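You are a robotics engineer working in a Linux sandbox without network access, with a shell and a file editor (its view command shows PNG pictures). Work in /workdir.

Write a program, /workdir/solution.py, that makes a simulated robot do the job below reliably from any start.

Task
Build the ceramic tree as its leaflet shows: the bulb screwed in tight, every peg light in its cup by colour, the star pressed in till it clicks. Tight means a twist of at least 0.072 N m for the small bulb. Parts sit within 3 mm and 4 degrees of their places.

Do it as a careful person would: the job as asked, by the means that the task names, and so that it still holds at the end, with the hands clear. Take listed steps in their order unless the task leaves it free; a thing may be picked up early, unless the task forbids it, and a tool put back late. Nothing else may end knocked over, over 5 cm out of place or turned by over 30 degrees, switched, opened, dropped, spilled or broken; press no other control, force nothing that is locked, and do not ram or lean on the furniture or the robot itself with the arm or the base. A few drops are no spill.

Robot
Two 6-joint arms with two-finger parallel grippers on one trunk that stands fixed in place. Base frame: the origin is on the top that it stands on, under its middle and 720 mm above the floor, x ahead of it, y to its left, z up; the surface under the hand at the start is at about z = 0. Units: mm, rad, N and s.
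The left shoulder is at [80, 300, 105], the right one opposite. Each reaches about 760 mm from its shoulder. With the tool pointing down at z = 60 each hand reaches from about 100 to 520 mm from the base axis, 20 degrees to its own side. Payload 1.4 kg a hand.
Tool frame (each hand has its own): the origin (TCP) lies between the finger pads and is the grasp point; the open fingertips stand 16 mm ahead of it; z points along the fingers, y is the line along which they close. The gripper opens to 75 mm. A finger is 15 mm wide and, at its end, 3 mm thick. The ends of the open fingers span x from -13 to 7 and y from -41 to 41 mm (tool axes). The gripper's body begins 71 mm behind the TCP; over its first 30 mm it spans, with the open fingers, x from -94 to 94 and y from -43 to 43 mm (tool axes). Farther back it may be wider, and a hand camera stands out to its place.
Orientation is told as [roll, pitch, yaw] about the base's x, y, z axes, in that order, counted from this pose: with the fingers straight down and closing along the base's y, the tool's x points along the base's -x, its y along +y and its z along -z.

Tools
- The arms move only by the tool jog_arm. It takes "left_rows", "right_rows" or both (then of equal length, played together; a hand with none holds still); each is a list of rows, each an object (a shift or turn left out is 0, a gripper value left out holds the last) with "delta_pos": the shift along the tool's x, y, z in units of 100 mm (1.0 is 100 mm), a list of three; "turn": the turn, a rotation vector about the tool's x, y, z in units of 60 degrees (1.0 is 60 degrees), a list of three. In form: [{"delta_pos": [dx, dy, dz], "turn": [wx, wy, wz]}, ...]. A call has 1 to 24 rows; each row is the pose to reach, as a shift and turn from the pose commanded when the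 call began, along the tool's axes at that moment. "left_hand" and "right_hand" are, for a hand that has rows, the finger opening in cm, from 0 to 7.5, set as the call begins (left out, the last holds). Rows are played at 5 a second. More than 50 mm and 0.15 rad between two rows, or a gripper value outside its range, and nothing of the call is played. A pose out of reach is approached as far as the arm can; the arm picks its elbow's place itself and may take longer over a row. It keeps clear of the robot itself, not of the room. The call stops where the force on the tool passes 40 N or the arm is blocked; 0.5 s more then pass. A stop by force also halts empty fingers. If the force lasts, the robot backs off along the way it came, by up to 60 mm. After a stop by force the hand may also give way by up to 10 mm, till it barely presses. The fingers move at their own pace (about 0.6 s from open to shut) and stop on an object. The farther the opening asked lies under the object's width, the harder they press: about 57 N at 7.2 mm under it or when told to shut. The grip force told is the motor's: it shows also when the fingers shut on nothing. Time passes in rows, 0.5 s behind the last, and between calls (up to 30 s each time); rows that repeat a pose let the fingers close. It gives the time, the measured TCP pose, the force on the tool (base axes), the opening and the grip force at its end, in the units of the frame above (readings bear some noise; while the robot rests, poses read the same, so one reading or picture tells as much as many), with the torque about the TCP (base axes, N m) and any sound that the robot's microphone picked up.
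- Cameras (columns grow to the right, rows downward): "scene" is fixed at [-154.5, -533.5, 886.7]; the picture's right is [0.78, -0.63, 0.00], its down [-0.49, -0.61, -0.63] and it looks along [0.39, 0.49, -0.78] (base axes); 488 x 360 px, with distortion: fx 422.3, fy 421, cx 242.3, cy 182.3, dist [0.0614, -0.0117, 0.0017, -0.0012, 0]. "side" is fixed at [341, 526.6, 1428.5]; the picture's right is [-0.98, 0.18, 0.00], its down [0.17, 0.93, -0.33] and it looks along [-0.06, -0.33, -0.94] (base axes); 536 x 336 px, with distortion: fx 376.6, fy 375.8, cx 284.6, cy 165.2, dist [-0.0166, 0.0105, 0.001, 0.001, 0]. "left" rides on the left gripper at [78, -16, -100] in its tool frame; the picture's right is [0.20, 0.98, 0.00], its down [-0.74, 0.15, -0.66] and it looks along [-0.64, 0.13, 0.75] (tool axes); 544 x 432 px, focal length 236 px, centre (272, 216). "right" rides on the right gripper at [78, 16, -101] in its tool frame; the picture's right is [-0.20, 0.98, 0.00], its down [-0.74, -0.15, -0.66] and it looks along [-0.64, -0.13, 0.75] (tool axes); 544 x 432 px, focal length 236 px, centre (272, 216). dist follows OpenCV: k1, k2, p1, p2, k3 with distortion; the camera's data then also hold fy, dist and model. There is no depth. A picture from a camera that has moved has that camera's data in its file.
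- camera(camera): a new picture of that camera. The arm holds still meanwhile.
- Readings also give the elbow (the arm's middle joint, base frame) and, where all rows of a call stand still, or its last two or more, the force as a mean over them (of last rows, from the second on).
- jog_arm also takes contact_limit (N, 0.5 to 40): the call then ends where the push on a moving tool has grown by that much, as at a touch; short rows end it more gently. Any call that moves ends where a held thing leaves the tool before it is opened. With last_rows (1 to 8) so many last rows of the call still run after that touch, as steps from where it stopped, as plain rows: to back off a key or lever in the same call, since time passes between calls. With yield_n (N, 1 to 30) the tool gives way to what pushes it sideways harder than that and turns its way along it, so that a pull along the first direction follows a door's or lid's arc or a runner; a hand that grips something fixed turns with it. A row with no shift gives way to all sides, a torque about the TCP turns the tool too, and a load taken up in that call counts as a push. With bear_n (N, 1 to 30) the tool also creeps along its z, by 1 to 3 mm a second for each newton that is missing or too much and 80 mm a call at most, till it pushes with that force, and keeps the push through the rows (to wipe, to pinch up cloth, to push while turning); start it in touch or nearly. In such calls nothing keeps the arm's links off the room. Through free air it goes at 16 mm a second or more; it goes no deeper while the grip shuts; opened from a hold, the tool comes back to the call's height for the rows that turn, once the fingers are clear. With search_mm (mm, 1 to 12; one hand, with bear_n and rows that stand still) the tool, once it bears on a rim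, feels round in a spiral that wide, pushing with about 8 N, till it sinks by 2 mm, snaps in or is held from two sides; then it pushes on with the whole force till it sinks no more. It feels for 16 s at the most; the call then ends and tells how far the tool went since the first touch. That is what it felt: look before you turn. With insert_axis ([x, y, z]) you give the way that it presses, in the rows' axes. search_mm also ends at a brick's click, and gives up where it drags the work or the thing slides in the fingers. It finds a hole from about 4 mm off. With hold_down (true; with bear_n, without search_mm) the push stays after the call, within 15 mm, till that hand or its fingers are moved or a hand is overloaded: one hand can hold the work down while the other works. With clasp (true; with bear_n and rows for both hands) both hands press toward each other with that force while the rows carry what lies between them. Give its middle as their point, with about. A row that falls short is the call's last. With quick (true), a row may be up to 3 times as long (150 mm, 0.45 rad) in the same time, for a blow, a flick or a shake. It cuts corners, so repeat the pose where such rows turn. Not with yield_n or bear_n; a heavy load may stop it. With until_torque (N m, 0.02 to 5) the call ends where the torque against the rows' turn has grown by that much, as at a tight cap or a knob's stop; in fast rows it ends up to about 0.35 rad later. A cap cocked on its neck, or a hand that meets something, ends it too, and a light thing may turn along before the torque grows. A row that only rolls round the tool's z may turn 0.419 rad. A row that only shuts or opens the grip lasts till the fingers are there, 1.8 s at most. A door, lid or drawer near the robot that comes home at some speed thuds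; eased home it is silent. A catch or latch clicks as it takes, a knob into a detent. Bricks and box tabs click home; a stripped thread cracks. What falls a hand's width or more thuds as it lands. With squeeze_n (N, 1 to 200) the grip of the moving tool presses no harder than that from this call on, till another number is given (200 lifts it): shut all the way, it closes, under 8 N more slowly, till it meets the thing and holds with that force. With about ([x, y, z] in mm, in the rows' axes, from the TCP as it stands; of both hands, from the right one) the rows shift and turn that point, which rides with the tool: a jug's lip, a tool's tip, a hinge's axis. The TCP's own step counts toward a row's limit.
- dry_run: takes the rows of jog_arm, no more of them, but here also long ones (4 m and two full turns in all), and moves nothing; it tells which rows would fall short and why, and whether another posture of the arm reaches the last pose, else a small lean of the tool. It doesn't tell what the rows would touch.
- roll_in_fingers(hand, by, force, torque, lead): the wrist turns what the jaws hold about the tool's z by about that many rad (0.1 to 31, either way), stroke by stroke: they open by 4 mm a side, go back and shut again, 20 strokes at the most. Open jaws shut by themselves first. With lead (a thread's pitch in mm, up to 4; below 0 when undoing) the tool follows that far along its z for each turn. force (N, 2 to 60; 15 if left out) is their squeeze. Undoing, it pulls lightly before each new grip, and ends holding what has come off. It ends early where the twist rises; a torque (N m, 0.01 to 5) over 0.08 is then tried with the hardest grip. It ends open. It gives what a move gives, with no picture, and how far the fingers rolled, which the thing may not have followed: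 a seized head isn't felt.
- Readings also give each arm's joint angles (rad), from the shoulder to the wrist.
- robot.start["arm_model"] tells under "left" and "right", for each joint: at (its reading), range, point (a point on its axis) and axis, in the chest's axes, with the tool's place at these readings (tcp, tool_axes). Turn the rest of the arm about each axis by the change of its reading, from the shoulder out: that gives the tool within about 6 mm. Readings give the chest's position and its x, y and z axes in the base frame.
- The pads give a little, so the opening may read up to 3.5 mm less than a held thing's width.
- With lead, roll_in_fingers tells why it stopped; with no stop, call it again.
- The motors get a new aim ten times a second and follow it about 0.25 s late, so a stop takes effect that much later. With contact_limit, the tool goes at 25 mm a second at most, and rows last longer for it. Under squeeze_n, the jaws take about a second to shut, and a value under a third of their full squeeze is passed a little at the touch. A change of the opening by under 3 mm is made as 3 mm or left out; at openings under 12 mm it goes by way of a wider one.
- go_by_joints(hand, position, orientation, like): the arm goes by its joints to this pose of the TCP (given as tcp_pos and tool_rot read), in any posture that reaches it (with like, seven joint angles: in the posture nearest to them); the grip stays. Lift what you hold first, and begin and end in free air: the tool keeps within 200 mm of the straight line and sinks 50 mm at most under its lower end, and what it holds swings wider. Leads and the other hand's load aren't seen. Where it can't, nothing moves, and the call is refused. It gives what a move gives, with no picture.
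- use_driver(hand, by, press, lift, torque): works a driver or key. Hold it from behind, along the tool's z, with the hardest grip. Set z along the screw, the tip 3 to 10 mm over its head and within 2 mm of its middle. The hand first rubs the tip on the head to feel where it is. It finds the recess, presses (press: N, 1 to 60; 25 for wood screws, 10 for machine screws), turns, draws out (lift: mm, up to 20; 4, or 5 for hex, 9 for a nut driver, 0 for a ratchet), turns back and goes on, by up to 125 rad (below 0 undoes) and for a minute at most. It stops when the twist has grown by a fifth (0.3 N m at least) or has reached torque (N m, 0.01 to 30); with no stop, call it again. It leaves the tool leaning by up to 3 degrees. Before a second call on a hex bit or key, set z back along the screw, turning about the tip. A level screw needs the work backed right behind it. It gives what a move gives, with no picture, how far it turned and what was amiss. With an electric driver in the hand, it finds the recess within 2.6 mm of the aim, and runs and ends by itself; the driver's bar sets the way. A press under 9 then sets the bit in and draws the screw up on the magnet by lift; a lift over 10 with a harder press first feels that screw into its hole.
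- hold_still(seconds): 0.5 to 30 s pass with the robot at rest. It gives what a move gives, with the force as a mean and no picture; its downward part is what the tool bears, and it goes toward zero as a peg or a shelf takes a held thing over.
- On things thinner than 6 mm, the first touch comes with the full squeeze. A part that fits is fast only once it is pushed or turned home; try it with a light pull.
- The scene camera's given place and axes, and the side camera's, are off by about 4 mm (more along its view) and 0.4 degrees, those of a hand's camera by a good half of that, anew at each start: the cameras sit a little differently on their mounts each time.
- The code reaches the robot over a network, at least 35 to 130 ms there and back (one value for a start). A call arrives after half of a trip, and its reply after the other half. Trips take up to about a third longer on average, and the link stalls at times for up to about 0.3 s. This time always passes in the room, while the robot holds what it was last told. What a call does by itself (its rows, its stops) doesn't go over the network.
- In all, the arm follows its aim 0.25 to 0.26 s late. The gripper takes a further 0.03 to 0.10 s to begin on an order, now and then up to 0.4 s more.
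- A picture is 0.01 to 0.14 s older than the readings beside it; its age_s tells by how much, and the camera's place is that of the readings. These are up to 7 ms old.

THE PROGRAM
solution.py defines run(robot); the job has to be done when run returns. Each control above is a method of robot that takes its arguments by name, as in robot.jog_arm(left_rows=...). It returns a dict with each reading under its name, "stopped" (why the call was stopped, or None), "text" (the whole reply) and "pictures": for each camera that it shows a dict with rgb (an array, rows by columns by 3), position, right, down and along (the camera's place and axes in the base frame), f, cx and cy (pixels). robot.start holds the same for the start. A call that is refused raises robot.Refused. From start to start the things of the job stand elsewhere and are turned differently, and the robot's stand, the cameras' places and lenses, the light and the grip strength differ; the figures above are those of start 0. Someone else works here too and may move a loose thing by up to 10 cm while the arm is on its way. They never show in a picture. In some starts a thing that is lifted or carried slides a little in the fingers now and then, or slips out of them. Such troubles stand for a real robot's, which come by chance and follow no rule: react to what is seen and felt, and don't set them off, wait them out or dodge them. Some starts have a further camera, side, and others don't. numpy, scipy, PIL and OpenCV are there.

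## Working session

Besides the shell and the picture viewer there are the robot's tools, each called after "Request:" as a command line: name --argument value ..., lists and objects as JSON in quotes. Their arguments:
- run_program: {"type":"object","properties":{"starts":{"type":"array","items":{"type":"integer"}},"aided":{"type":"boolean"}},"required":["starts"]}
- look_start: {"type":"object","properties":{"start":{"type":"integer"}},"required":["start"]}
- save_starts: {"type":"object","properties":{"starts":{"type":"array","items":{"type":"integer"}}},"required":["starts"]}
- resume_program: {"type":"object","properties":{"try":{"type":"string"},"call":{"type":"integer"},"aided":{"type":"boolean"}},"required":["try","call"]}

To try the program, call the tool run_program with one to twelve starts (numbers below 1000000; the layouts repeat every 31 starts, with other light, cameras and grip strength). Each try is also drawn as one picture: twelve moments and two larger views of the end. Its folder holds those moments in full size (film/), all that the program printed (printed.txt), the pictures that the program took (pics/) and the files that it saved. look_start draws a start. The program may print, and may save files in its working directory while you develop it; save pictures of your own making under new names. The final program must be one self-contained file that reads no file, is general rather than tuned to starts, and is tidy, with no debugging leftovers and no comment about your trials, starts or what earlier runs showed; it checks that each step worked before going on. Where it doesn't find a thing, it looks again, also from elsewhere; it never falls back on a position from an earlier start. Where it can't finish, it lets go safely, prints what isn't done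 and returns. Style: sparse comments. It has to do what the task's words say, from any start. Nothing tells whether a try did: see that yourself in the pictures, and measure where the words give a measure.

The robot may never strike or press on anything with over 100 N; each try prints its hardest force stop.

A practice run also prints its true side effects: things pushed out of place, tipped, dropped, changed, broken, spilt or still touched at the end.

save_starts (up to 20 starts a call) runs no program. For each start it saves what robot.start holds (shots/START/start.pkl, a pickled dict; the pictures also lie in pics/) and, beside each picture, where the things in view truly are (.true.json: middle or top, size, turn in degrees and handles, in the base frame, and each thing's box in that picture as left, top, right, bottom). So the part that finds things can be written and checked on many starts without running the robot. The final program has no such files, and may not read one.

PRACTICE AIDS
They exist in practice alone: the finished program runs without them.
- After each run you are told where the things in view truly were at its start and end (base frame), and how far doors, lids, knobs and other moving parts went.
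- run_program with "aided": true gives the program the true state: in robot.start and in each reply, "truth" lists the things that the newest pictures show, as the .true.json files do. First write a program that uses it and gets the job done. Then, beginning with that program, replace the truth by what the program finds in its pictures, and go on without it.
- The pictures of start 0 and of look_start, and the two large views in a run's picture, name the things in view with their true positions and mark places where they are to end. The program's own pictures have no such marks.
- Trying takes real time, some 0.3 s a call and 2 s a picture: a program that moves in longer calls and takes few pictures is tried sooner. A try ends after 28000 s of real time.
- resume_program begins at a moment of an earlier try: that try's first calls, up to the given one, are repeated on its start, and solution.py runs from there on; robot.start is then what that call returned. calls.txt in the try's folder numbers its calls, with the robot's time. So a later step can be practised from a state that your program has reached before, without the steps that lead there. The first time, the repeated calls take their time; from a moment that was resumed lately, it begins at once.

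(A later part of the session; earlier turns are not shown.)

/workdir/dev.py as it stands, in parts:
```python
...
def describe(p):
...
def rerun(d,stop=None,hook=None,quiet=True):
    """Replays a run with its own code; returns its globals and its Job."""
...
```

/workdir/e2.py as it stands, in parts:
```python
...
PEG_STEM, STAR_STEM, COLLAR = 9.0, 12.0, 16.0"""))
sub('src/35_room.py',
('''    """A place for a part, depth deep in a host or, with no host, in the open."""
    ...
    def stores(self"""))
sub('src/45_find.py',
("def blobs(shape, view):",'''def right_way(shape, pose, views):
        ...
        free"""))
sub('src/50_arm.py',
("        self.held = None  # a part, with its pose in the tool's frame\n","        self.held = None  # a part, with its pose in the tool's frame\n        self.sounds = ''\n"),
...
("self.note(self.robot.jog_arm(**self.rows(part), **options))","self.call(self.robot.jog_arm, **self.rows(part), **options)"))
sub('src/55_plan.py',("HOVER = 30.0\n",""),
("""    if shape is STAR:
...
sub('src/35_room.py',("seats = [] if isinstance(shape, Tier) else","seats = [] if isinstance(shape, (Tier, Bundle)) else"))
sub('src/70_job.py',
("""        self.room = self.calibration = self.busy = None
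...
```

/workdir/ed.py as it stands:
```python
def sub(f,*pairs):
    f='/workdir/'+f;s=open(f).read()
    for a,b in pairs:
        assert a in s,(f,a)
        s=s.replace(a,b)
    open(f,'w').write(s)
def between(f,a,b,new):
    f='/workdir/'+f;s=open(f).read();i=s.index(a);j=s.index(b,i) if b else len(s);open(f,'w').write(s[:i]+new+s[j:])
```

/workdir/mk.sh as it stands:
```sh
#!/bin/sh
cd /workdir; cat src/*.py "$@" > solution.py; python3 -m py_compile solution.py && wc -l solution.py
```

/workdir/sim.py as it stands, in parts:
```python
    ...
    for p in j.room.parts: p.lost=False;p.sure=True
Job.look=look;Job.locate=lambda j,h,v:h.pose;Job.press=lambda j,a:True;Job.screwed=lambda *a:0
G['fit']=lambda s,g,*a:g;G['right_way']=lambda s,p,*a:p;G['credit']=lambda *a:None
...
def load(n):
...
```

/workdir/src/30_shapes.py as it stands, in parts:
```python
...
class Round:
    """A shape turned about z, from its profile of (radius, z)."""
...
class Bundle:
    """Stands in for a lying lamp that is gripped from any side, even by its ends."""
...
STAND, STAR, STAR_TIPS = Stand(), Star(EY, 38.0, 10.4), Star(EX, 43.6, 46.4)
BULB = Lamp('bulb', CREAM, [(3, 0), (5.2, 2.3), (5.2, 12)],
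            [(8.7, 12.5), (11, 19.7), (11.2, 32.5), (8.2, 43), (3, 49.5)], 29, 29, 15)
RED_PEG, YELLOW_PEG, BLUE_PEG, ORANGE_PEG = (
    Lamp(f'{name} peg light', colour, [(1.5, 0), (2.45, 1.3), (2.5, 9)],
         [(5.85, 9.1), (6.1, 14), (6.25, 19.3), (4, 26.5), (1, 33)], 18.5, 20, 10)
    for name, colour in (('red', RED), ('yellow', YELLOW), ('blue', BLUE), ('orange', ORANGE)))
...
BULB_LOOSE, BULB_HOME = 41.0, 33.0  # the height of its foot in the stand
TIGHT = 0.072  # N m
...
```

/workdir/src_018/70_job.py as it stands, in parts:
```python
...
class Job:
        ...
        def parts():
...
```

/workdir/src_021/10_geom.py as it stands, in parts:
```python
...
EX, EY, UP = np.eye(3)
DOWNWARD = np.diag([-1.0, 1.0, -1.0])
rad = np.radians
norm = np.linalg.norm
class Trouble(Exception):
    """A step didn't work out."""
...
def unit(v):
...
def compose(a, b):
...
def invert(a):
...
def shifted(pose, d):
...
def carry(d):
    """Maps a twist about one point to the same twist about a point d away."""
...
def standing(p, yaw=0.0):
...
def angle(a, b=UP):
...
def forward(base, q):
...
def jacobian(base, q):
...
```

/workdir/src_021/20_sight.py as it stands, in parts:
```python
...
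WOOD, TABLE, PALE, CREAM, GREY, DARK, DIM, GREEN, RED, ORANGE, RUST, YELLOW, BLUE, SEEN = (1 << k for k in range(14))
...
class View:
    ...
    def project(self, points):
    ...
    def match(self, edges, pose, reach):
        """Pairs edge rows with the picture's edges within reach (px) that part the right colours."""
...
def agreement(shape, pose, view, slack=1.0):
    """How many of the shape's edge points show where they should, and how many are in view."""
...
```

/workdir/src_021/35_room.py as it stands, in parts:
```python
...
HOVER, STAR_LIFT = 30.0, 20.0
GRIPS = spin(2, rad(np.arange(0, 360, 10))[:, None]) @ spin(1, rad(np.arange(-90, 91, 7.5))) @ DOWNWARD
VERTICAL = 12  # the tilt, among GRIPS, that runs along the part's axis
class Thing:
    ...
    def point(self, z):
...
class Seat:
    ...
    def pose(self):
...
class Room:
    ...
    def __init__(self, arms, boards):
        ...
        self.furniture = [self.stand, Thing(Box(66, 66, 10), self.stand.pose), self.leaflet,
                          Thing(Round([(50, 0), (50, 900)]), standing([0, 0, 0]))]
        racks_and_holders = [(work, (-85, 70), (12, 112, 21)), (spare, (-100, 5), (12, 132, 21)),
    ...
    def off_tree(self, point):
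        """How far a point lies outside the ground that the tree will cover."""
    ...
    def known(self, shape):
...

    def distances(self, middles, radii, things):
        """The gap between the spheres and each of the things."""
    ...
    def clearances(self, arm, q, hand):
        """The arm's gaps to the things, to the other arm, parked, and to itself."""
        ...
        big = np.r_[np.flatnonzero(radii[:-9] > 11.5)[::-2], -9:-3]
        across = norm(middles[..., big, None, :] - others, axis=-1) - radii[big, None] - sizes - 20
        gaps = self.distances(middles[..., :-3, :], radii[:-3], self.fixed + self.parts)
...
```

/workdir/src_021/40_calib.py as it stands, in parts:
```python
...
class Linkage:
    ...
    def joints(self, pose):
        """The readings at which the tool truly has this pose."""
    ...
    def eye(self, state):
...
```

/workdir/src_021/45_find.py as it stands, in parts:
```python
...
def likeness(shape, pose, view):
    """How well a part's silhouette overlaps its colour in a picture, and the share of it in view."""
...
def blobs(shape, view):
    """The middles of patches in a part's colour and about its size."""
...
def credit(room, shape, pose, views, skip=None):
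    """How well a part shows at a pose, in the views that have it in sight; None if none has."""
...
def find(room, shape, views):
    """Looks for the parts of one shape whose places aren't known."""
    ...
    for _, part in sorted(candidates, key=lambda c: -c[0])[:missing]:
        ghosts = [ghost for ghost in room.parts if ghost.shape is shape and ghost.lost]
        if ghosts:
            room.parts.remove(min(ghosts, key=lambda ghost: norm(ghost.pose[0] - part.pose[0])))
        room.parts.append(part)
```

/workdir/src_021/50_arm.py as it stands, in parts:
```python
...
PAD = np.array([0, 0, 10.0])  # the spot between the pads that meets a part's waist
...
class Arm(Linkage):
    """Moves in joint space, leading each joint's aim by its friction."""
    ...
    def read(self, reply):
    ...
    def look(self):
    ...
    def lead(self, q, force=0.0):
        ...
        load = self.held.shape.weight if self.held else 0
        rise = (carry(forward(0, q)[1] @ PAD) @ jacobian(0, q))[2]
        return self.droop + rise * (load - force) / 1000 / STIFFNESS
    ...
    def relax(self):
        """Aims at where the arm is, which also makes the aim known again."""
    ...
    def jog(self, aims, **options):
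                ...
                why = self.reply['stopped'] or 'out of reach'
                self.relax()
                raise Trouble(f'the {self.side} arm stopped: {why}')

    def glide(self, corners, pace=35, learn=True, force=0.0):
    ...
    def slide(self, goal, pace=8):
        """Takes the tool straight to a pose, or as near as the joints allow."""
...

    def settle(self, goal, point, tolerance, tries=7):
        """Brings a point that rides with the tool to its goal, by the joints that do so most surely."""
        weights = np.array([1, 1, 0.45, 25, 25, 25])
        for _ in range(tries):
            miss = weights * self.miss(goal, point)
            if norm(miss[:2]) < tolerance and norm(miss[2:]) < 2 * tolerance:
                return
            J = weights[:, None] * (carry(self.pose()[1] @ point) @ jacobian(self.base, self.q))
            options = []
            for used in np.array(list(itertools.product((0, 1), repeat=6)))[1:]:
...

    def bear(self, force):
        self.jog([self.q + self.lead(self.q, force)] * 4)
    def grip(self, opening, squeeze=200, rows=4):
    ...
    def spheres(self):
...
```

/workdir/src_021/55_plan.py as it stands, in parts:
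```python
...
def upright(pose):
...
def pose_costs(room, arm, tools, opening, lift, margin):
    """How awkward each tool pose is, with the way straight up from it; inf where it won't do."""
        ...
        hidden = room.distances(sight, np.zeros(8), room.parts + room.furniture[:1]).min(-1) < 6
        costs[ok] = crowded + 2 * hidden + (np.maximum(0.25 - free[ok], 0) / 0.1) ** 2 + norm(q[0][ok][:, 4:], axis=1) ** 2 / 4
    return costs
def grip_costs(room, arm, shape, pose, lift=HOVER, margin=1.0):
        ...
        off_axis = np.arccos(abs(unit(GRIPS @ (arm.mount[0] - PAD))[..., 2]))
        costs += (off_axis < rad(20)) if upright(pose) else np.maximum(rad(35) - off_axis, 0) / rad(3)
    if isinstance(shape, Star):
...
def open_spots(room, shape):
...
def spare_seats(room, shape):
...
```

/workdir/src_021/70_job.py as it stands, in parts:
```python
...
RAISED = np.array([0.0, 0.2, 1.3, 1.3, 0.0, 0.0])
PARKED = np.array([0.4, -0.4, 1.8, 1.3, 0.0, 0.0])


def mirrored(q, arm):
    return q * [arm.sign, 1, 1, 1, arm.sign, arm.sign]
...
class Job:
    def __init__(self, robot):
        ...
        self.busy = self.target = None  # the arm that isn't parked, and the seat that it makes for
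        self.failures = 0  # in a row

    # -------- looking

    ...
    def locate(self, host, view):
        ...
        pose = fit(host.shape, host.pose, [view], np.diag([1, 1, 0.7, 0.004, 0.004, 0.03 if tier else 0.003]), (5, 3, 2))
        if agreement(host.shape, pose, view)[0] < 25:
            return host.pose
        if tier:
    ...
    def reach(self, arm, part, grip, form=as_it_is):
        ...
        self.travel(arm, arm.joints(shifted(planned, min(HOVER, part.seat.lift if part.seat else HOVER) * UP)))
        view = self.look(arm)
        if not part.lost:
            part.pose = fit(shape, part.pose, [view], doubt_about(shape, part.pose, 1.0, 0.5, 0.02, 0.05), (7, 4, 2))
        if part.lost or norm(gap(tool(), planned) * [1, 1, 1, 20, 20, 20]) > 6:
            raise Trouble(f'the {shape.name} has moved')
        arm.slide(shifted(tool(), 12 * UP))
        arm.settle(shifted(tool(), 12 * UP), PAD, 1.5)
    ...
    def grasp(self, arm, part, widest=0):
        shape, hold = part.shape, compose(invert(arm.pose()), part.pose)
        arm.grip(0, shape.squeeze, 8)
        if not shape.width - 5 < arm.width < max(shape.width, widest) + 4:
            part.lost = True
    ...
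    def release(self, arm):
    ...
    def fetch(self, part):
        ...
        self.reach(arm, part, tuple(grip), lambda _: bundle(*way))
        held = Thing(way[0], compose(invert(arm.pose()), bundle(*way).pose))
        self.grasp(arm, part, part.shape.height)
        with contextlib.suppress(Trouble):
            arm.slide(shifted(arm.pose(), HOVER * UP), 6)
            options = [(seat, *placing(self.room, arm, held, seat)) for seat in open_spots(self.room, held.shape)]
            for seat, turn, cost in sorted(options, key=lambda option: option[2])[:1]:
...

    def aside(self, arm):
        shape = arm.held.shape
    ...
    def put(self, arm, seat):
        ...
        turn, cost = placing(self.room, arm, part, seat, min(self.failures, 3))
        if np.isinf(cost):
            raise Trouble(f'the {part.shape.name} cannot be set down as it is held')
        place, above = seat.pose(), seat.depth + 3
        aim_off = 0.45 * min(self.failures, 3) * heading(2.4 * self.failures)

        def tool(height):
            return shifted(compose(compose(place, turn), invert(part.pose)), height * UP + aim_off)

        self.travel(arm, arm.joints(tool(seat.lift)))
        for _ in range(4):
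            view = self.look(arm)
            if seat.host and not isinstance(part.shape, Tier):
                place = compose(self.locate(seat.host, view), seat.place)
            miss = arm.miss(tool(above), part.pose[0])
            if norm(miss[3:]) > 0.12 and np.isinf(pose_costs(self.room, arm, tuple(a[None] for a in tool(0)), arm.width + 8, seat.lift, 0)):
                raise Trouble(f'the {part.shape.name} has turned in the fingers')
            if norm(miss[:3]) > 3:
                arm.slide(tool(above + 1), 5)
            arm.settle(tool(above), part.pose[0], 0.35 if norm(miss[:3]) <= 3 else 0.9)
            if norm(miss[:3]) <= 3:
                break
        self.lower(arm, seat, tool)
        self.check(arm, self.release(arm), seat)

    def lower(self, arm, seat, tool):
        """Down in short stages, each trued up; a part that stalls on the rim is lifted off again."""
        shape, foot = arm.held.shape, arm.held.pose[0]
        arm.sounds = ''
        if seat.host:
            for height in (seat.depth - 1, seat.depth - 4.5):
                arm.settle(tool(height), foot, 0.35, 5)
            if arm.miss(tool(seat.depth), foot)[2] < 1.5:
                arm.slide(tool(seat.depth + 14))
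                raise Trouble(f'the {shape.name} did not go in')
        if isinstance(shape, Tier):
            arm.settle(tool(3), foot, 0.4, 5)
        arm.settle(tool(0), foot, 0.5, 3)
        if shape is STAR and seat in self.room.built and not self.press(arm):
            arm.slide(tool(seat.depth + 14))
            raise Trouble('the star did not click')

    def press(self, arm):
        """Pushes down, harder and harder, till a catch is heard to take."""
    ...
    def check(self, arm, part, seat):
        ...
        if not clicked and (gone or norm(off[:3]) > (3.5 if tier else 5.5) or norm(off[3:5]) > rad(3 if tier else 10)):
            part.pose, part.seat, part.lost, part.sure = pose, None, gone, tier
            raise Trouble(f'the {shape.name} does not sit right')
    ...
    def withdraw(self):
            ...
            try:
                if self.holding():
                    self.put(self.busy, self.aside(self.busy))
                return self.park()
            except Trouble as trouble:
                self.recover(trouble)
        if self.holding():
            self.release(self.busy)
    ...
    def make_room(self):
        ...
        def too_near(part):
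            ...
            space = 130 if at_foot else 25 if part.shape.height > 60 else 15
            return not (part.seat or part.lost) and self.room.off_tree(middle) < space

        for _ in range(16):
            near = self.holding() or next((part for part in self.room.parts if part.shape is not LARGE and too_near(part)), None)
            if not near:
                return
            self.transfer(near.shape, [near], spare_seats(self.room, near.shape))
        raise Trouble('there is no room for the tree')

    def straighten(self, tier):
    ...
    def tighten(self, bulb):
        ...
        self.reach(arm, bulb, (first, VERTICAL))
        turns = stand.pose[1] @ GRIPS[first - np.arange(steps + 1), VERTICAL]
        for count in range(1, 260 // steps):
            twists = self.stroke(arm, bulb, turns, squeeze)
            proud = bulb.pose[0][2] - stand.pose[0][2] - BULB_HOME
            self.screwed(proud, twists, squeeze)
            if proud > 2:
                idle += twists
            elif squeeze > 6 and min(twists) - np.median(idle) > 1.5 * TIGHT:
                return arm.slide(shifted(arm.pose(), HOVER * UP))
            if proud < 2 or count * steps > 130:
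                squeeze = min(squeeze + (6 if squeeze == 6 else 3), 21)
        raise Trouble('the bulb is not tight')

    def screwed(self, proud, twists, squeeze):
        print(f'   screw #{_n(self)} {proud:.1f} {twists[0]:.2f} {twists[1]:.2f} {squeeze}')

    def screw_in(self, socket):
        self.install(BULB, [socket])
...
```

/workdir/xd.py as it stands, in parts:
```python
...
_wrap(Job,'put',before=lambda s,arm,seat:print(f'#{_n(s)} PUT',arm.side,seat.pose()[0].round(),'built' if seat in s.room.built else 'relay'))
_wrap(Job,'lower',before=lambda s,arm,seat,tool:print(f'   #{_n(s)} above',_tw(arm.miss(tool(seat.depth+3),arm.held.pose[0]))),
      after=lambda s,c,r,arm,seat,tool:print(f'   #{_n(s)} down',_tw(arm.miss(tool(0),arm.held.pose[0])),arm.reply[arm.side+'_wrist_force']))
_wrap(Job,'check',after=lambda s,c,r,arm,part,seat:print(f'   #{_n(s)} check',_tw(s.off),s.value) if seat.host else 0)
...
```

```bash
cd /workdir && export OMP_NUM_THREADS=1 OPENBLAS_NUM_THREADS=1; python3 - <<'E'
from ed import *
sub('src/35_room.py',
("- radii[big, None] - sizes - 20","- radii[big, None] - sizes - 45"),
("Thing(Round([(50, 0), (50, 900)]), standing([0, 0, 0]))]","Thing(Round([(60, 0), (60, 900)]), standing([0, 0, 0]))]"))
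sub('src/45_find.py',
("""        ghosts = [ghost for ghost in room.parts if ghost.shape is shape and ghost.lost]
        if ghosts:
            room.parts.remove(min(ghosts, key=lambda ghost: norm(ghost.pose[0] - part.pose[0])))
        room.parts.append(part)
""","""        room.enter(part)
"""))
sub('src/35_room.py',
("""    def distances(self, middles""","""    def enter(self, part):
        \"\"\"Notes a part that was found; it stands for the nearest lost one of its shape.\"\"\"
        def apart(other):
            return norm(other.point(part.shape.middle) - part.point(part.shape.middle))

        ghost = min((other for other in self.parts if other.shape is part.shape and other.lost), key=apart, default=None)
        if ghost and apart(ghost) < 15:
            ghost.pose, ghost.seat, ghost.lost = part.pose, part.seat, False
        else:
            self.parts = [other for other in self.parts if other is not ghost] + [part]

    def distances(self, middles"""))
sub('src/50_arm.py',
("""                self.relax()
                raise Trouble""","""                with contextlib.suppress(Trouble):
                    self.relax()
                raise Trouble"""),
("""    def settle(self, goal, point, tolerance, tries=7):
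        \"\"\"Brings a point that rides with the tool to its goal, by the joints that do so most surely.\"\"\"
        weights = np.array([1, 1, 0.45, 25, 25, 25])
        for _ in range(tries):
            miss = weights * self.miss(goal, point)
""","""    def slopes(self, point):
        return carry(self.pose()[1] @ point) @ jacobian(self.base, self.q)

    def settle(self, goal, point, tolerance, tries=7, way=UP):
        \"\"\"Brings a point that rides with the tool to its goal, by the joints that do so most surely.

        A miss along the given way counts for less.
        \"\"\"
        weights = np.diag([1, 1, 0.45, 25, 25, 25])
        weights[:2, 2] = -way[:2]
        for _ in range(tries):
            miss = weights @ self.miss(goal, point)
"""),
("J = weights[:, None] * (carry(self.pose()[1] @ point) @ jacobian(self.base, self.q))\n            options = []","J, options = weights @ self.slopes(point), []"),
("""    def bear(self, force):""","""    def dip(self, point, depth):
        \"\"\"Lowers a point by the shoulder alone, which keeps it on a true arc.\"\"\"
        self.glide([self.q - np.eye(6)[1] * depth / self.slopes(point)[2, 1]], 3, False)

    def bear(self, force):"""),
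("""        rise = (carry(forward(0, q)[1] @ PAD) @ jacobian(0, q))[2]""","""        rise = (carry(forward(0, q)[1] @ PAD) @ jacobian(0, q))[2]"""))
sub('src/55_plan.py',
("""        costs[ok] = crowded + 2 * hidden + (np""","""        flat = np.maximum(angle(unit(eye - stem)) - rad(65), 0) / rad(4)
        costs[ok] = crowded + 2 * hidden + flat + (np"""),
("costs += (off_axis < rad(20)) if upright(pose) else np.maximum(rad(35) - off_axis, 0) / rad(3)",
 "costs += np.maximum(rad(33) - off_axis, 0) / rad(10 if upright(pose) else 3)"))
sub('src/70_job.py',
("""PARKED = np.array([0.4, -0.4, 1.8, 1.3, 0.0, 0.0])
""","""PARKED = np.array([0.4, -0.4, 1.8, 1.3, 0.0, 0.0])
# Where to feel for a hole: along the line of sight, in which a picture tells least, and across it.
PROBES = [(0, 0), (2, 0), (-2, 0), (1, 1.7), (-1, -1.7), (-1, 1.7), (1, -1.7), (4, 0), (-4, 0)]
"""),
("""        if agreement(host.shape, pose, view)[0] < 25:
""","""        if agreement(host.shape, pose, view)[0] < 25 or angle(unit(view.eye[0] - host.point(30))) > rad(75):
"""),
("""        view = self.look(arm)
        if not part.lost:
""","""        view = self.look(arm)
        if isinstance(shape, Lamp) and not upright(part.pose) and (credit(self.room, shape, part.pose, [view], part) or 1) < 0.7:
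            part.lost = True
            find(self.room, shape, [view])
        if not part.lost:
"""),
("""        arm.grip(0, shape.squeeze, 8)
        if not shape.width""","""        with contextlib.suppress(Trouble):
            arm.grip(0, shape.squeeze, 8)
        if not shape.width"""))
between('src/70_job.py',"        held = Thing(way[0], compose(invert","    def aside(","""        stand_in = Thing(way[0], compose(invert(arm.pose()), bundle(*way).pose))
        self.grasp(arm, part, part.shape.height)
        arm.slide(shifted(arm.pose(), HOVER * UP), 6)
        self.lay_down(arm, stand_in)

    def lay_down(self, arm, stand_in=None):
        \"\"\"Lets the held part go just over a free spot, whichever way it lies in the fingers.\"\"\"
        shape = arm.held.shape
        if not stand_in:
            stand_in = Thing(Bundle(shape, shape.height), ((arm.spheres()[:, 2:].sum(1).max() + 1.5) * UP, DOWNWARD))
        options = [(*placing(self.room, arm, stand_in, seat), seat) for seat in open_spots(self.room, stand_in.shape)]
        if not any(np.isfinite(cost) for _, cost, _ in options):
            raise Trouble(f'there is no free spot for the {shape.name}')
        turn, _, seat = min(options, key=lambda option: option[1])
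        goal = compose(compose(seat.pose(), turn), invert(stand_in.pose))
        self.travel(arm, arm.joints(shifted(goal, HOVER * UP)))
        arm.slide(shifted(goal, 4 * UP), 5)
        arm.settle(goal, PAD, 0.8)
        part = self.release(arm)
        part.lost, part.sure = True, False
        self.look(arm)

""")
between('src/70_job.py',"        if np.isinf(cost):\n            raise Trouble(f'the {part.shape.name} cannot","    def press(","""        if np.isinf(cost):
            return self.lay_down(arm)
        place, above = seat.pose(), seat.depth + 4

        def tool(height):
            return shifted(compose(compose(place, turn), invert(part.pose)), height * UP)

        self.travel(arm, arm.joints(tool(seat.lift)))
        for _ in range(4):
            view = self.look(arm)
            if seat.host and not isinstance(part.shape, Tier):
                place = compose(self.locate(seat.host, view), seat.place)
            miss = arm.miss(tool(above), part.pose[0])
            if norm(miss[3:]) > 0.12 and np.isinf(pose_costs(self.room, arm, tuple(a[None] for a in tool(0)), arm.width + 8, seat.lift, 0)):
                raise Trouble(f'the {part.shape.name} has turned in the fingers')
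            if norm(miss[:3]) <= 3:
                break
            arm.slide(tool(above + 1), 5)
            arm.settle(tool(above), part.pose[0], 0.9)
        self.lower(arm, seat, tool(0))
        self.check(arm, self.release(arm), seat)

    def feel_in(self, arm, rim, depth):
        \"\"\"Dips the held part's foot into a hole, here and there if it meets the rim; returns the shift that went in.\"\"\"
        foot = arm.held.pose[0]
        sight = unit((rim[1] @ (foot - arm.mount[0])) * [1, 1, 0])
        for along, across in PROBES:
            shift = along * sight + across * np.cross(UP, sight)
            arc = arm.slopes(foot)[:3, 1] / arm.slopes(foot)[2, 1]
            arm.settle(shifted(rim, shift + 4 * arc), foot, 0.35, way=arc)
            for _ in range(3):
                sunk = arm.miss(rim, foot)[2]
                if sunk < depth + 0.5:
                    arm.dip(foot, 2.5 - min(sunk, 0))
            sunk = arm.miss(rim, foot)[2]
            if sunk > depth:
                return shift
            arm.dip(foot, -4.5 - sunk)
        arm.slide(shifted(rim, 14 * UP))
        raise Trouble(f'the {arm.held.shape.name} did not go in')

    def lower(self, arm, seat, goal):
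        \"\"\"Takes the held part down to the bottom of its seat; if it won't go there, it is lifted off again.\"\"\"
        shape, foot = arm.held.shape, arm.held.pose[0]
        arm.sounds = ''
        if seat.host:
            goal = shifted(goal, self.feel_in(arm, shifted(goal, seat.depth * UP), min(3, seat.depth / 2)))
        if isinstance(shape, Tier):
            arm.settle(shifted(goal, 3 * UP), foot, 0.4, 5)
        arm.settle(goal, foot, 0.5, 3)
        crowning = shape is STAR and seat in self.room.built
        if not (self.press(arm) if crowning else arm.miss(goal, foot)[2] > -4.5):
            arm.slide(shifted(goal, (seat.depth + 14) * UP))
            raise Trouble(f'the {shape.name} did not go home')
        if crowning:
            with contextlib.suppress(Trouble):
                off = (seat.host.seat.pose()[0] - self.locate(seat.host, arm.look())[0]) * [1, 1, 0]
                arm.settle(shifted(arm.pose(), off), foot, 1.0, 4)

""")
sub('src/70_job.py',
("part.pose, part.seat, part.lost, part.sure = pose, None, gone, tier","part.pose, part.seat, part.lost, part.sure = pose, None, gone, not gone"),
("""        if self.holding():
            self.release(self.busy)
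""","""        if self.holding():
            arm = self.busy
            for _ in range(10):
                arm.slide(shifted(arm.pose(), (2 - self.room.clearances(arm, arm.q, arm.spheres()).min()) * UP))
            self.release(arm)
"""),
("return not (part.seat or part.lost) and self.room.off_tree(middle) < space","return not part.seat and self.room.off_tree(middle) < space"),
("""        for _ in range(16):
            near =""","""        self.failures = 0
        for _ in range(24):
            near ="""),
("""            if not near:
                return
            self.transfer(near.shape, [near], spare_seats(self.room, near.shape))
""","""            if not near:
                return
            if self.failures < 10:
                self.transfer(near.shape, [] if near.lost else [near], spare_seats(self.room, near.shape))
"""))
between('src/70_job.py',"        turns = stand.pose[1] @ GRIPS[first","    def screwed(","""        turns = stand.pose[1] @ GRIPS[first - np.arange(steps + 1), VERTICAL]
        turned = 0
        while turned < 220:
            # Fingers that slip on a tight bulb walk off it in a long stroke.
            length = steps if squeeze == 6 else 6
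            twists, turned = self.stroke(arm, bulb, turns[:length + 1], squeeze), turned + length
            proud = bulb.pose[0][2] - stand.pose[0][2] - BULB_HOME
            self.screwed(proud, twists, squeeze)
            if proud > 2:
                idle += twists
            elif squeeze > 6 and min(twists) - np.median(idle) > 1.5 * TIGHT:
                return arm.slide(shifted(arm.pose(), HOVER * UP))
            if squeeze > 6 or turned > 130 or proud < 2 and max(twists) - np.median(idle) > 0.5 * TIGHT:
                squeeze = np.clip(squeeze + 2, 14, 20)
        raise Trouble('the bulb is not tight')

""")
sub('xd.py',
("before=lambda s,arm,seat,tool:print(f'   #{_n(s)} above',_tw(arm.miss(tool(seat.depth+3),arm.held.pose[0]))),\n      after=lambda s,c,r,arm,seat,tool:print(f'   #{_n(s)} down',_tw(arm.miss(tool(0),arm.held.pose[0])),arm.reply[arm.side+'_wrist_force']))",
 "after=lambda s,c,r,arm,seat,goal:print(f'   #{_n(s)} down',_tw(arm.miss(goal,arm.held.pose[0]))))\n_RIM=[None]\n_wrap(Job,'feel_in',before=lambda s,arm,rim,d:_RIM.__setitem__(0,rim),after=lambda s,c,r,*a:print('   IN',r[:2].round(1)))\n_wrap(Arm,'dip',before=lambda s,p,d:s.miss(_RIM[0],p)[:3].round(1),after=lambda s,c,r,p,d:print(f'   dip {d:.1f}',c,s.miss(_RIM[0],p)[:3].round(1)))\n_wrap(Job,'lay_down',before=lambda s,*a:print(f'#{_n(s)} LAYDOWN'))"))
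E
./mk.sh xd.py xk.py tail.py; cat > t56.py <<'E'
exec(open('t47.py').read().split("if __name__")[0])
for n,call,sh in((73,310,RED_PEG),(67,637,BLUE_PEG),(71,721,BLUE_PEG)):
    j,a,v,host=scene(f'runs/021_start{n}',call);P=compose(a.pose(),(PAD,np.eye(3)))[0];p=min(j.room.known(sh),key=lambda p:norm(p.pose[0]-P));c=credit(j.room,sh,p.pose,[v],p);d0=describe(p);p.lost=True;find(j.room,sh,[v]);print(d0,c,'->',describe(p),p.lost,credit(j.room,sh,p.pose,[v],p))
E
python3 t56.py
```

```text
2020 solution.py
redl(452,279,14.8 T89 y-161) 0.36834733893557425 -> redl(451,284,15.9 T87 y-111) False 0.8137583892617449
blul(197,-78,8.0 T89 y-60) 0.3435672514619883 -> blul(193,-87,6.1 T89 y-128) False 0.8507462686567164
blul(202,-80,7.0 T90 y144) 0.5113636363636364 -> blul(203,-85,6.1 T89 y108) False 0.8548387096774194
```

```bash
cd /workdir && export OMP_NUM_THREADS=1 OPENBLAS_NUM_THREADS=1; python3 - <<'E'
from ed import *
sub('sim.py',("Job.look=look;","Job.feel_in=lambda *a:np.zeros(3);Arm.look=lambda a:None;Job.look=look;"))
E
(python3 sim.py 3 9 11 26 31 32 33 36 > o1.txt 2>&1 &) ; timeout 560 python3 sim.py 37 39 41 43 46 47 48 49 > o2.txt 2>&1; sleep 5; cat o1.txt o2.txt | sed -E 's/ [lr](bul|lar|med|sma|red|yel|blu|ora|sta)[0-5]>[0-5]( |$)/ ./g; s/ [lr](bul|lar|med|sma|red|yel|blu|ora|sta)[0-5]>[0-5]( |$)/ ./g;s/\.[lr](bul|lar|med|sma|red|yel|blu|ora|sta)[0-5]>[0-5]/../g; s/  +/ /g' | cut -c1-420
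```

```text
3 ok 47s rbul5 >3 llar2 >0 lred2 >1 rred3 >1 lred4 >7 ryel1 >1 ryel2 >1 ryel1 >2 rmed2 >0 lblu2 >1 rblu2 >1 lblu2 >1 lblu2 >2 lsma2 >0 lora2 >1 rora2 >1 rora2 >4 rsta3 >3
9 ok 95s rbul3 >1RELAY lbul2 >3 llar2 >0 lred2 >1 lred2 >1 lred3 >1 ryel2 >1 ryel8 >2 ryel8 >10 rmed2 >0 rblu1 >1 lblu2 >1 rblu2 >1 FETCHblul(154,196,5.8 T90 y105) Rl250,0.0 w33 c2 own9 lblu11 >2 lsma2 >0 rora1 >1 lora2 >1 rora2 >4 rsta3 >2
11 ok 87s rbul1 >0 llar2 >0 lred2 >1 lred2 >1 FETCHredl(165,320,6.0 T90 y179) Rl50,7.5 w33 c4 own9 lred4 >2RELAY lred6 >3 ryel2 >1 ryel1 >2 ryel6 >2RELAY lyel6 >4 rmed3 >1 lblu2 >1 lblu2 >1 lblu2 >1 rblu2 >1 lsma2 >0 lora3 >1 lora2 >3 rora6 >9 rsta8 >4
26 ok 77s rbul5 >5 lred2 >1RELAY llar2 >0 lred1 >1 lred2 >1 lred5 >8 ryel1 >1 ryel2 >1 ryel2 >1 rmed2 >0 lblu1 >1 lblu2 >1 lblu2 >1 rblu5 >7 lsma2 >0 lora2 >1 rora1 >3 rora4 >7 rsta3 >1
31 ok 80s FETCHbulb(391,-415,21.6 T95 y-50) Rr0,-30.0 w49.5 c2 own133 rbul2 >1RELAY lbul2 >3 lred1 >1RELAY llar2 >0 lred2 >1 lred2 >1 lred3 >3RELAY lred7 >2 ryel1 >1 ryel1 >1 ryel2 >1 rmed2 >0 lblu1 >1 lblu2 >1 rblu2 >1 lblu2 >2 lsma2 >0 lora2 >1 rora2 >1 rora2 >4 rsta3 >2
32 ok 44s rbul1 >0 llar2 >0 lred1 >1 lred1 >1 lred2 >1 ryel1 >1 ryel1 >1 ryel1 >1 rmed2 >0 lblu1 >1 lblu2 >1 rblu2 >1 rblu2 >1 lsma2 >0 lora2 >1 rora2 >1 rora2 >4 rsta3 >1
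33 ok 48s rbul1 >0 lred1 >1RELAY llar2 >0 lred2 >1 lred2 >1 lred2 >1 ryel1 >1 ryel2 >2 lyel2 >1 rmed2 >1 rblu1 >1 lblu2 >1 lblu2 >2 lblu4 >2 lsma2 >0 rora2 >2 lora2 >4 lora3 >3 rsta5 >4
37 ok 51s rbul10 >1 rred4 >2RELAY llar2 >0 lred2 >1 rred4 >2 lred5 >3 ryel1 >1 ryel1 >2 ryel2 >1 rmed2 >0 lblu1 >1 lblu2 >1 lblu2 >1 rblu2 >1 lsma1 >0 rora1 >1 lora2 >1 rora2 >4 rsta3 >3
39 ok 55s rbul1 >0 lsma1 >0RELAY lred1 >1RELAY llar2 >0 lred1 >1 lred2 >1 lred2 >1 ryel2 >1 ryel2 >1 ryel3 >2RELAY ryel4 >3 rmed2 >0 lblu1 >1 lblu2 >1 rblu2 >1 lblu2 >2 lsma1 >0 lora2 >1 rora2 >2 rora3 >4 rsta5 >3
41 ok 107s FETCHbulb(323,-336,21.0 T92 y-58) Rr0,0.0 w49.5 c1 own78 lbul3 >9 lred2 >1RELAY llar2 >0 lred1 >1 lred2 >1 lred2 >1 ryel2 >1 lyel3 >1 ryel3 >2RELAY lyel7 >4 rmed3 >3 rblu1 >1 lblu2 >1 lblu2 >1 lblu2 >1 lsma2 >0 lora2 >1 lora2 >3 rora3 >3 rsta10 !!no clear way for the right arm!! rsta10 >5
43 ok 46s rbul11 >0RELAY lbul2 >3 llar2 >0 lred2 >1 lred2 >1 lred4 >2 ryel1 >1 ryel2 >1 lyel2 >1 rmed2 >0 lblu1 >2 rblu2 >1 lblu2 >1 lblu4 >2 lsma2 >0 lora2 >1 rora2 >1 rora3 >4 rsta3 >1
46 ok 56s rbul11 >3 llar2 >0 lred2 >1 lred2 >1 lred8 >2 ryel1 >1 ryel2 >1 ryel2 >2 rmed2 >0 lblu1 >1 rblu2 >1 lblu2 >1 lblu2 >1 lsma1 >0 lora2 >1 rora3 >1 rora2 >4 rsta3 >1
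47 ok 77s rbul5 >1RELAY rbul2 >4 lred1 >1RELAY FETCHblul(122,241,5.9 T90 y-168) Rl0,15.0 w33 c15 own-2 llar2 >0 lred1 >1 lred2 >1 lred2 >1 ryel1 >1 lyel1 >1 ryel1 >2 rmed2 >0 lblu2 >1 rblu2 >1 lblu2 >1 lblu4 >2 lsma2 >0 lora1 >1 rora3 >1 rora1 >4 rsta3 >1
48 ok 118s rbul1 >0 FETCHredl(127,258,6.1 T91 y180) Rl0,15.0 w62 c17 own-4 llar2 >0 lred1 >1 lred1 >1 lred7 >3 ryel2 >1 ryel2 >2 lyel8 >1RELAY lyel10 >2 rmed2 >0 lblu1 >1 lblu3 >1 rblu2 >1 lblu2 >2 lsma2 >0 lora1 >1 rora1 >1 rora3 >3RELAY rora5 >7RELAY lora2 >4 rsta3 >3
```

```bash
cd /workdir && cat o1.txt o2.txt | tail -n +8 | grep -E "^(36|49)" | cut -c1-400; ./mk.sh xd.py xk.py tail.py
```

```text
2020 solution.py
```

Request:
run_program --starts '[72,110]' --aided true

```text
start 72: the program ran to its end; ended at 413 s after 237 calls; force stops 0; side effects: none; picture: runs/022_start72/film.png
truly, at the start (base frame, mm): large tree tier middle [424.0, 386.0, 43.0], turned 84.0 degrees; red peg light middle [310.0, 519.0, 27.0], turned -113.0 degrees; yellow peg light middle [294.0, -174.0, 27.0], turned 179.0 degrees; yellow peg light middle [272.0, -294.0, 29.0], turned -90.0 degrees; red peg light middle [275.0, 262.0, 27.0], turned 136.0 degrees; yellow peg light middle [187.0, -401.0, 6.0], turned 90.0 degrees; medium tree tier middle [407.0, -189.0, 41.0], turned -78.0 degrees; blue peg light middle [270.0, 475.0, 29.0], turned -90.0 degrees; blue peg light middle [293.0, -123.0, 27.0], turned -29.0 degrees; blue peg light middle [188.0, 310.0, 17.0], turned 66.0 degrees; blue peg light middle [296.0, -267.0, 27.0], turned -15.0 degrees; small tree tier middle [347.0, 61.0, 33.0], turned -102.0 degrees; orange peg light middle [270.0, 435.0, 29.0], turned -90.0 degrees; orange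 peg light middle [272.0, -214.0, 29.0], turned -90.0 degrees; orange peg light middle [235.0, -349.0, 27.0], turned 77.0 degrees; small bulb middle [319.0, -335.0, 21.0], turned 24.0 degrees
truly, at the end (base frame, mm): large tree tier middle [424.0, 386.0, 43.0], turned 84.0 degrees; red peg light middle [310.0, 519.0, 27.0], turned -113.0 degrees; red peg light middle [270.0, 395.0, 29.0], turned -90.0 degrees; red peg light middle [275.0, 262.0, 27.0], turned 136.0 degrees; yellow peg light middle [187.0, -401.0, 6.0], turned 90.0 degrees; medium tree tier middle [407.0, -189.0, 41.0], turned -78.0 degrees; blue peg light middle [270.0, 475.0, 29.0], turned -90.0 degrees; blue peg light middle [188.0, 310.0, 17.0], turned 66.0 degrees; small tree tier middle [347.0, 61.0, 33.0], turned -102.0 degrees; orange peg light middle [270.0, 435.0, 29.0], turned -90.0 degrees; orange peg light middle [235.0, -349.0, 27.0], turned 77.0 degrees; yellow star middle [432.0, -329.0, 43.0], turned -90.0 degrees; tree work board middle [355.0, 345.0, 11.0], turned -90.0 degrees; tree parts board middle [372.0, -259.0, 13.0], turned -90.0 degrees; tree stand middle [295.0, 187.0, 33.0], turned -90.0 degrees
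#52 FETCH bulb(324,-336,21 T92)
#61 TROUBLE the right arm stopped: stopped in row 1 (right hand): the held 
#78 SEARCH bulb
#83 SEARCH bulb
#88 SEARCH bulb
#93 SEARCH bulb
#98 SEARCH bulb
#103 SEARCH bulb
#108 SEARCH bulb
The tree is not finished: the bulb could not be brought to its place. Not in place: bulb, star, large tier, red peg light, yellow peg light, medium tier, blue peg light, small tier, orange peg light.
calls 237 pics 122 cpu 47

start 110: the program ran to its end; ended at 2288 s after 1302 calls; force stops 0; side effects: none; picture: runs/022_start110/film.png
truly, at the start (base frame, mm): large tree tier middle [439.0, 438.0, 43.0], turned 105.0 degrees; yellow peg light middle [145.0, -193.0, 6.0], turned 87.0 degrees; red peg light middle [295.0, 352.0, 27.0], turned 0.0 degrees; yellow peg light middle [230.0, -349.0, 27.0], turned 153.0 degrees; red peg light middle [122.0, 261.0, 6.0], turned 90.0 degrees; yellow peg light middle [180.0, -455.0, 17.0], turned 24.0 degrees; medium tree tier middle [340.0, -256.0, 41.0], turned -2.0 degrees; blue peg light middle [190.0, -158.0, 27.0], turned 152.0 degrees; blue peg light middle [220.0, 305.0, 29.0], turned -90.0 degrees; blue peg light middle [212.0, -294.0, 29.0], turned -93.0 degrees; small tree tier middle [386.0, 42.0, 39.0], turned -30.0 degrees; orange peg light middle [292.0, 393.0, 27.0], turned 91.0 degrees; orange peg light middle [250.0, -257.0, 16.0], turned -95.0 degrees; orange peg light middle [253.0, -418.0, 27.0], turned 131.0 degrees; small bulb middle [288.0, -373.0, 37.0], turned -93.0 degrees; yellow star middle [368.0, -377.0, 43.0], turned -93.0 degrees
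truly, at the end (base frame, mm): large tree tier middle [246.0, 138.0, 73.0], turned 31.0 degrees; red peg light middle [173.0, 178.0, 69.0], turned -169.0 degrees; yellow peg light middle [244.0, 222.0, 69.0], turned -14.0 degrees; red peg light middle [248.0, 54.0, 69.0], turned -107.0 degrees; yellow peg light middle [174.0, 95.0, 69.0], turned 167.0 degrees; red peg light middle [317.0, 181.0, 69.0], turned -5.0 degrees; medium tree tier middle [247.0, 138.0, 121.0], turned 30.0 degrees; blue peg light middle [218.0, 188.0, 122.0], turned 119.0 degrees; blue peg light middle [276.0, 87.0, 122.0], turned -178.0 degrees; blue peg light middle [197.0, 109.0, 122.0], turned -34.0 degrees; small tree tier middle [249.0, 137.0, 169.0], turned 31.0 degrees; orange peg light middle [220.0, 153.0, 174.0], turned 43.0 degrees; orange peg light middle [277.0, 154.0, 174.0], turned 73.0 degrees; orange peg light middle [249.0, 104.0, 174.0], turned -101.0 degrees; small bulb middle [245.0, 137.0, 68.0], turned 111.0 degrees; yellow star middle [249.0, 137.0, 221.0], turned 92.0 degrees
#86 TROUBLE the bulb does not sit right [0.0 0.0 0.0|-0.0 -0.0 -0.0] 0.0130
#86 SEARCH bulb
#274 FETCH redl(128,259,6 T90)
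#283 TROUBLE the fingers missed the red peg light
#284 SEARCH red peg light
#291 FETCH redl(129,242,7 T91)
#305 TROUBLE the fingers missed the red peg light
#306 SEARCH red peg light
#307 FETCH redl(126,233,6 T89)
calls 1302 pics 183 cpu 193
```

```bash
cd /workdir && export OMP_NUM_THREADS=1 OPENBLAS_NUM_THREADS=1; cat > s.sh <<'E'
s() { awk -v a=$3 -v b=$4 '{if(match($0,/#[0-9]+/)){n=substr($0,RSTART+1,RLENGTH-1)+0}; if(n>=a&&n<=b)print}' runs/$1_start$2/trace.txt | cut -c1-105 | sed 's/^ *//' | paste -sd';' | sed -E 's/;(#[0-9]+ (PUT|TAKE))/\n\1/g'; }
E
. ./s.sh; s 022 72 50 84 | cut -c1-900; python3 t22.py runs/022_start72 bulb 0 237 | paste -sd';'; python3 t51.py 021 72:52:53:bulb >/dev/null 2>&1; python3 - <<'E'
import pickle
r=pickle.load(open('runs/022_start72/rec.pkl','rb'))
for k in range(52,79):
    n,a,o=r['log'][k]
    if n=='camera': print(k+1,'cam');continue
    print(k+1,n[:3],len(a.get('right_rows',[])),a.get('right_hand',''),o['right_tcp_pos'],o['right_tool_rot'],o['right_width'],o['right_finger_force'],o['stopped'] or '',o.get('heard',''))
E
python3 t23.py runs/022_start72 0.8 0,0,544,432 55 76 79
```

```text
#52 FETCH bulb(324,-336,21 T92);#61 TROUBLE the right arm stopped: stopped in row 1 (right hand): the held thing left the tool; the comma
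#62 PUT right [221. -40.  11.] relay;#65 held [0.1 -0.3 -0.5|0.2 -0.8 -0.4] [  3 112];#67 held [0.8 -0.5 -0.2|0.2 -1.2 -0.4] [ 15 111];#70 down [-0.7 0.0 -1.1|-0.7 0.1 -0.1];#73 EXAMINE bulb(246,-40,12 T90);found [];#78 SEARCH bulb;#79 EXAMINE bulb(246,-40,12 T90);found [];#83 SEARCH bulb;#84 EXAMINE bulb(246,-40,12 T90);found []
1 small bulb (319.0, -335.0, 21.0) 94 24.0
53 jog 4 6.15 [254.4, -382.5, 212.2] [-0.002, -0.438, -0.398] 62.1 0.1  
54 jog 10  [316.4, -336.2, 60.8] [-0.009, 0.031, 0.042] 62.1 0.1  
55 cam
56 jog 8  [318.4, -335.1, 43.1] [-0.005, 0.026, 0.035] 62.1 0.0  
57 jog 8  [317.6, -335.3, 30.5] [-0.009, 0.012, 0.035] 62.1 0.1  
58 jog 2  [318.3, -335.2, 31.1] [-0.007, 0.007, 0.037] 62.1 0.1  
59 jog 8 0.0 [318.2, -335.4, 31.2] [-0.007, 0.007, 0.037] 33.0 13.9  
60 jog 10  [316.1, -335.5, 32.1] [-0.007, 0.016, 0.036] 21.1 12.2 stopped in row 1 (right hand): the held thing left the tool; the commanded pose is now the measured one 
61 go_ 0  [316.3, -335.5, 31.8] [-0.009, 0.016, 0.036] 20.8 11.6  
62 jog 8  [315.8, -335.5, 55.6] [-0.007, 0.021, 0.037] 20.8 11.3  
63 jog 11  [328.3, -184.8, 120.5] [-0.021, -0.166, 0.539] 20.8 11.7  
64 jog 12  [244.2, -43.2, 52.7] [-0.017, -0.063, 1.037] 20.8 11.6  
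65 cam
66 jog 10  [245.7, -44.1, 30.9] [-0.011, -0.049, 1.028] 20.8 11.5  
67 cam
68 jog 7  [246.6, -42.0, 24.9] [-0.007, -0.044, 1.019] 20.8 11.0  
69 jog 2  [246.7, -42.1, 24.9] [-0.006, -0.044, 1.026] 20.8 11.6  
70 jog 2  [246.6, -42.1, 24.9] [-0.004, -0.044, 1.026] 20.8 10.6  
71 jog 6 3.44 [246.7, -42.1, 25.0] [-0.006, -0.044, 1.026] 34.9 0.0  
72 jog 10  [246.6, -43.6, 53.3] [-0.005, -0.04, 1.025] 34.9 0.0  
73 cam
74 jog 17  [215.5, -11.5, 115.0] [0.019, 0.251, 2.48] 34.9 0.0  
75 cam
76 jog 18  [208.9, -67.7, 112.2] [-0.106, 0.014, 0.52] 34.9 0.0  
77 jog 17  [256.9, -59.6, 118.1] [-0.023, 0.014, -1.011] 34.9 0.1  
78 cam
79 cam
```

View /workdir/v/a.png

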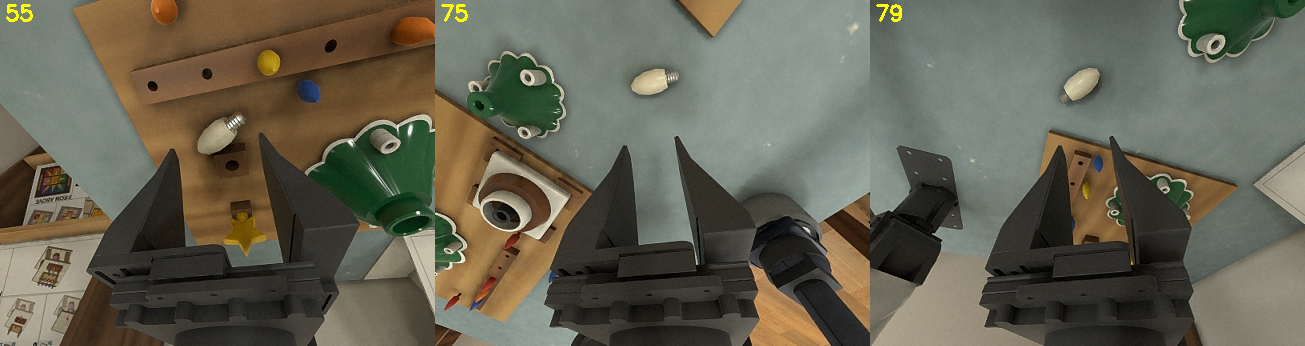

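```bash
cd /workdir && export OMP_NUM_THREADS=1 OPENBLAS_NUM_THREADS=1; cat > t57.py <<'E'
exec(open('t47.py').read().split("if __name__")[0])
d='runs/022_start72';j=at(d,62);j.busy.held=None;V=views(d,j,73,90)
for vs in [[v] for v in V]+[V[1:3]]:
    j.room.parts=[p for p in j.room.parts if p.shape is not BULB];find(j.room,BULB,vs);K=j.room.known(BULB)
    if K: P=K[0].pose
    print([v.call for v in vs],[describe(p) for p in K],[np.round(likeness(BULB,P,v),2) for v in vs],[len(list(blobs(BULB,v))) for v in vs])
ims=[]
for v in V[1:3]:
    u=v.project(P[0]+25*P[1][:,2]).astype(int);sl=np.s_[max(u[1]-50,0):u[1]+50,max(u[0]-50,0):u[0]+50]
    r,g,b=np.moveaxis(np.log(cv2.GaussianBlur(v.rgb,(0,0),.7)+4)-np.log(v.arm.grey+4),-1,0);print('at',(r-b)[u[1],u[0]],(g-(r+b)/2)[u[1],u[0]],(g-b)[u[1],u[0]],((r+g+b)/3)[u[1],u[0]],v.arm.grey)
    ims+=[v.rgb[sl][...,::-1].astype('u1'),np.dstack([(v.labels[sl]&CREAM>0)*255]*3).astype('u1')]
cv2.imwrite('v/a.png',cv2.resize(np.hstack(ims),None,fx=2.5,fy=2.5))
E
python3 t57.py
```

```text
[73] ['bulb(247,-45,11.4 T95 y52)'] [array([0.79, 1.  ])] [1]
[75] ['bulb(247,-46,11.1 T89 y52)'] [array([0.87, 1.  ])] [4]
[78] ['bulb(247,-44,11.0 T87 y54)'] [array([0.84, 1.  ])] [1]
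[79] ['bulb(247,-44,11.0 T88 y53)'] [array([0.84, 1.  ])] [1]
[81] ['bulb(248,-44,11.1 T89 y52)'] [array([0.81, 1.  ])] [1]
[83] ['bulb(246,-45,11.4 T90 y54)'] [array([0.83, 1.  ])] [1]
[84] ['bulb(246,-45,11.3 T89 y54)'] [array([0.83, 1.  ])] [1]
[86] ['bulb(247,-45,11.1 T90 y52)'] [array([0.85, 1.  ])] [1]
[88] ['bulb(246,-45,11.3 T94 y53)'] [array([0.82, 1.  ])] [1]
[89] ['bulb(246,-45,11.3 T94 y53)'] [array([0.83, 1.  ])] [1]
[75, 78] ['bulb(247,-46,10.0 T90 y52)'] [array([0.86, 1.  ]), array([0.85, 1.  ])] [4, 1]
at 0.15287828 0.05197239 0.12841153 1.3718389 [49.078 47.024 42.067]
at 0.11016655 0.046964884 0.10204816 1.2921203 [49.078 47.024 42.067]
```

View /workdir/v/a.png

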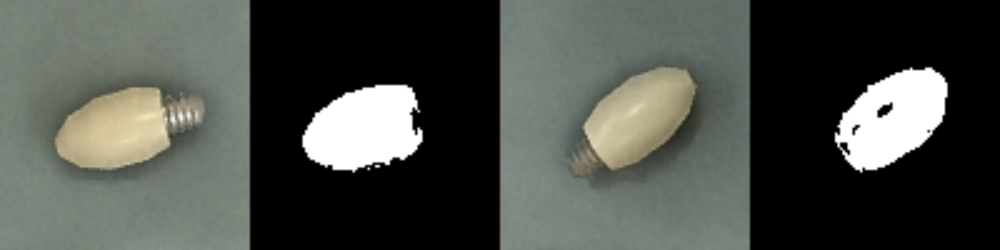

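```bash
cd /workdir && export OMP_NUM_THREADS=1 OPENBLAS_NUM_THREADS=1; cat > t58.py <<'E'
from dev import *
def hook(G):
    f=G['find']
    def find(room,shape,views):
        if shape.name=='bulb': sys.stderr.write(f"find n={len(views)} {[(describe(p),p.lost,p.sure) for p in room.parts if p.shape is shape]} mir {room.mirages}")
        f(room,shape,views)
        if shape.name=='bulb': sys.stderr.write(f" -> {[(describe(p),p.lost,p.sure) for p in room.parts if p.shape is shape]}\n")
    G['find']=find
rerun('runs/022_start72',85,hook)
E
python3 t58.py 2>&1 | cut -c1-220; rm -f trace.txt
```

```text
find n=22 [] mir [] -> [('bulb(324,-336,20.8 T92 y-58)', False, False)]
find n=1 [('bulb(324,-336,20.8 T92 y-58)', np.False_, True)] mir [] -> [('bulb(324,-336,20.8 T92 y-58)', np.False_, True)]
find n=1 [('bulb(246,-40,12.4 T90 y0)', np.False_, False)] mir [] -> [('bulb(246,-40,12.4 T90 y0)', np.False_, False)]
find n=1 [('bulb(246,-40,12.4 T90 y0)', np.False_, False)] mir [] -> [('bulb(246,-40,12.4 T90 y0)', np.False_, False)]
find n=1 [('bulb(246,-40,12.4 T90 y0)', np.False_, False)] mir [] -> [('bulb(246,-40,12.4 T90 y0)', np.False_, False)]
find n=2 [('bulb(246,-40,12.4 T90 y0)', True, False)] mir [] -> [('bulb(246,-40,12.4 T90 y0)', True, False)]
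find n=1 [('bulb(246,-40,12.4 T90 y0)', np.False_, False)] mir [array([250.75, -39.93,  12.38])] -> [('bulb(246,-40,12.4 T90 y0)', np.False_, False)]
find n=1 [('bulb(246,-40,12.4 T90 y0)', np.False_, False)] mir [array([250.75, -39.93,  12.38])] -> [('bulb(246,-40,12.4 T90 y0)', np.False_, False)]
find n=1 [('bulb(246,-40,12.4 T90 y0)', np.False_, False)] mir [array([250.75, -39.93,  12.38])] -> [('bulb(246,-40,12.4 T90 y0)', np.False_, False)]
find n=2 [('bulb(246,-40,12.4 T90 y0)', True, False)] mir [array([250.75, -39.93,  12.38])] -> [('bulb(246,-40,12.4 T90 y0)', True, False)]
find n=1 [('bulb(246,-40,12.4 T90 y0)', np.False_, False)] mir [array([250.75, -39.93,  12.38]), array([250.75, -39.93,  12.38])] -> [('bulb(246,-40,12.4 T90 y0)', np.False_, False)]
end of log
```

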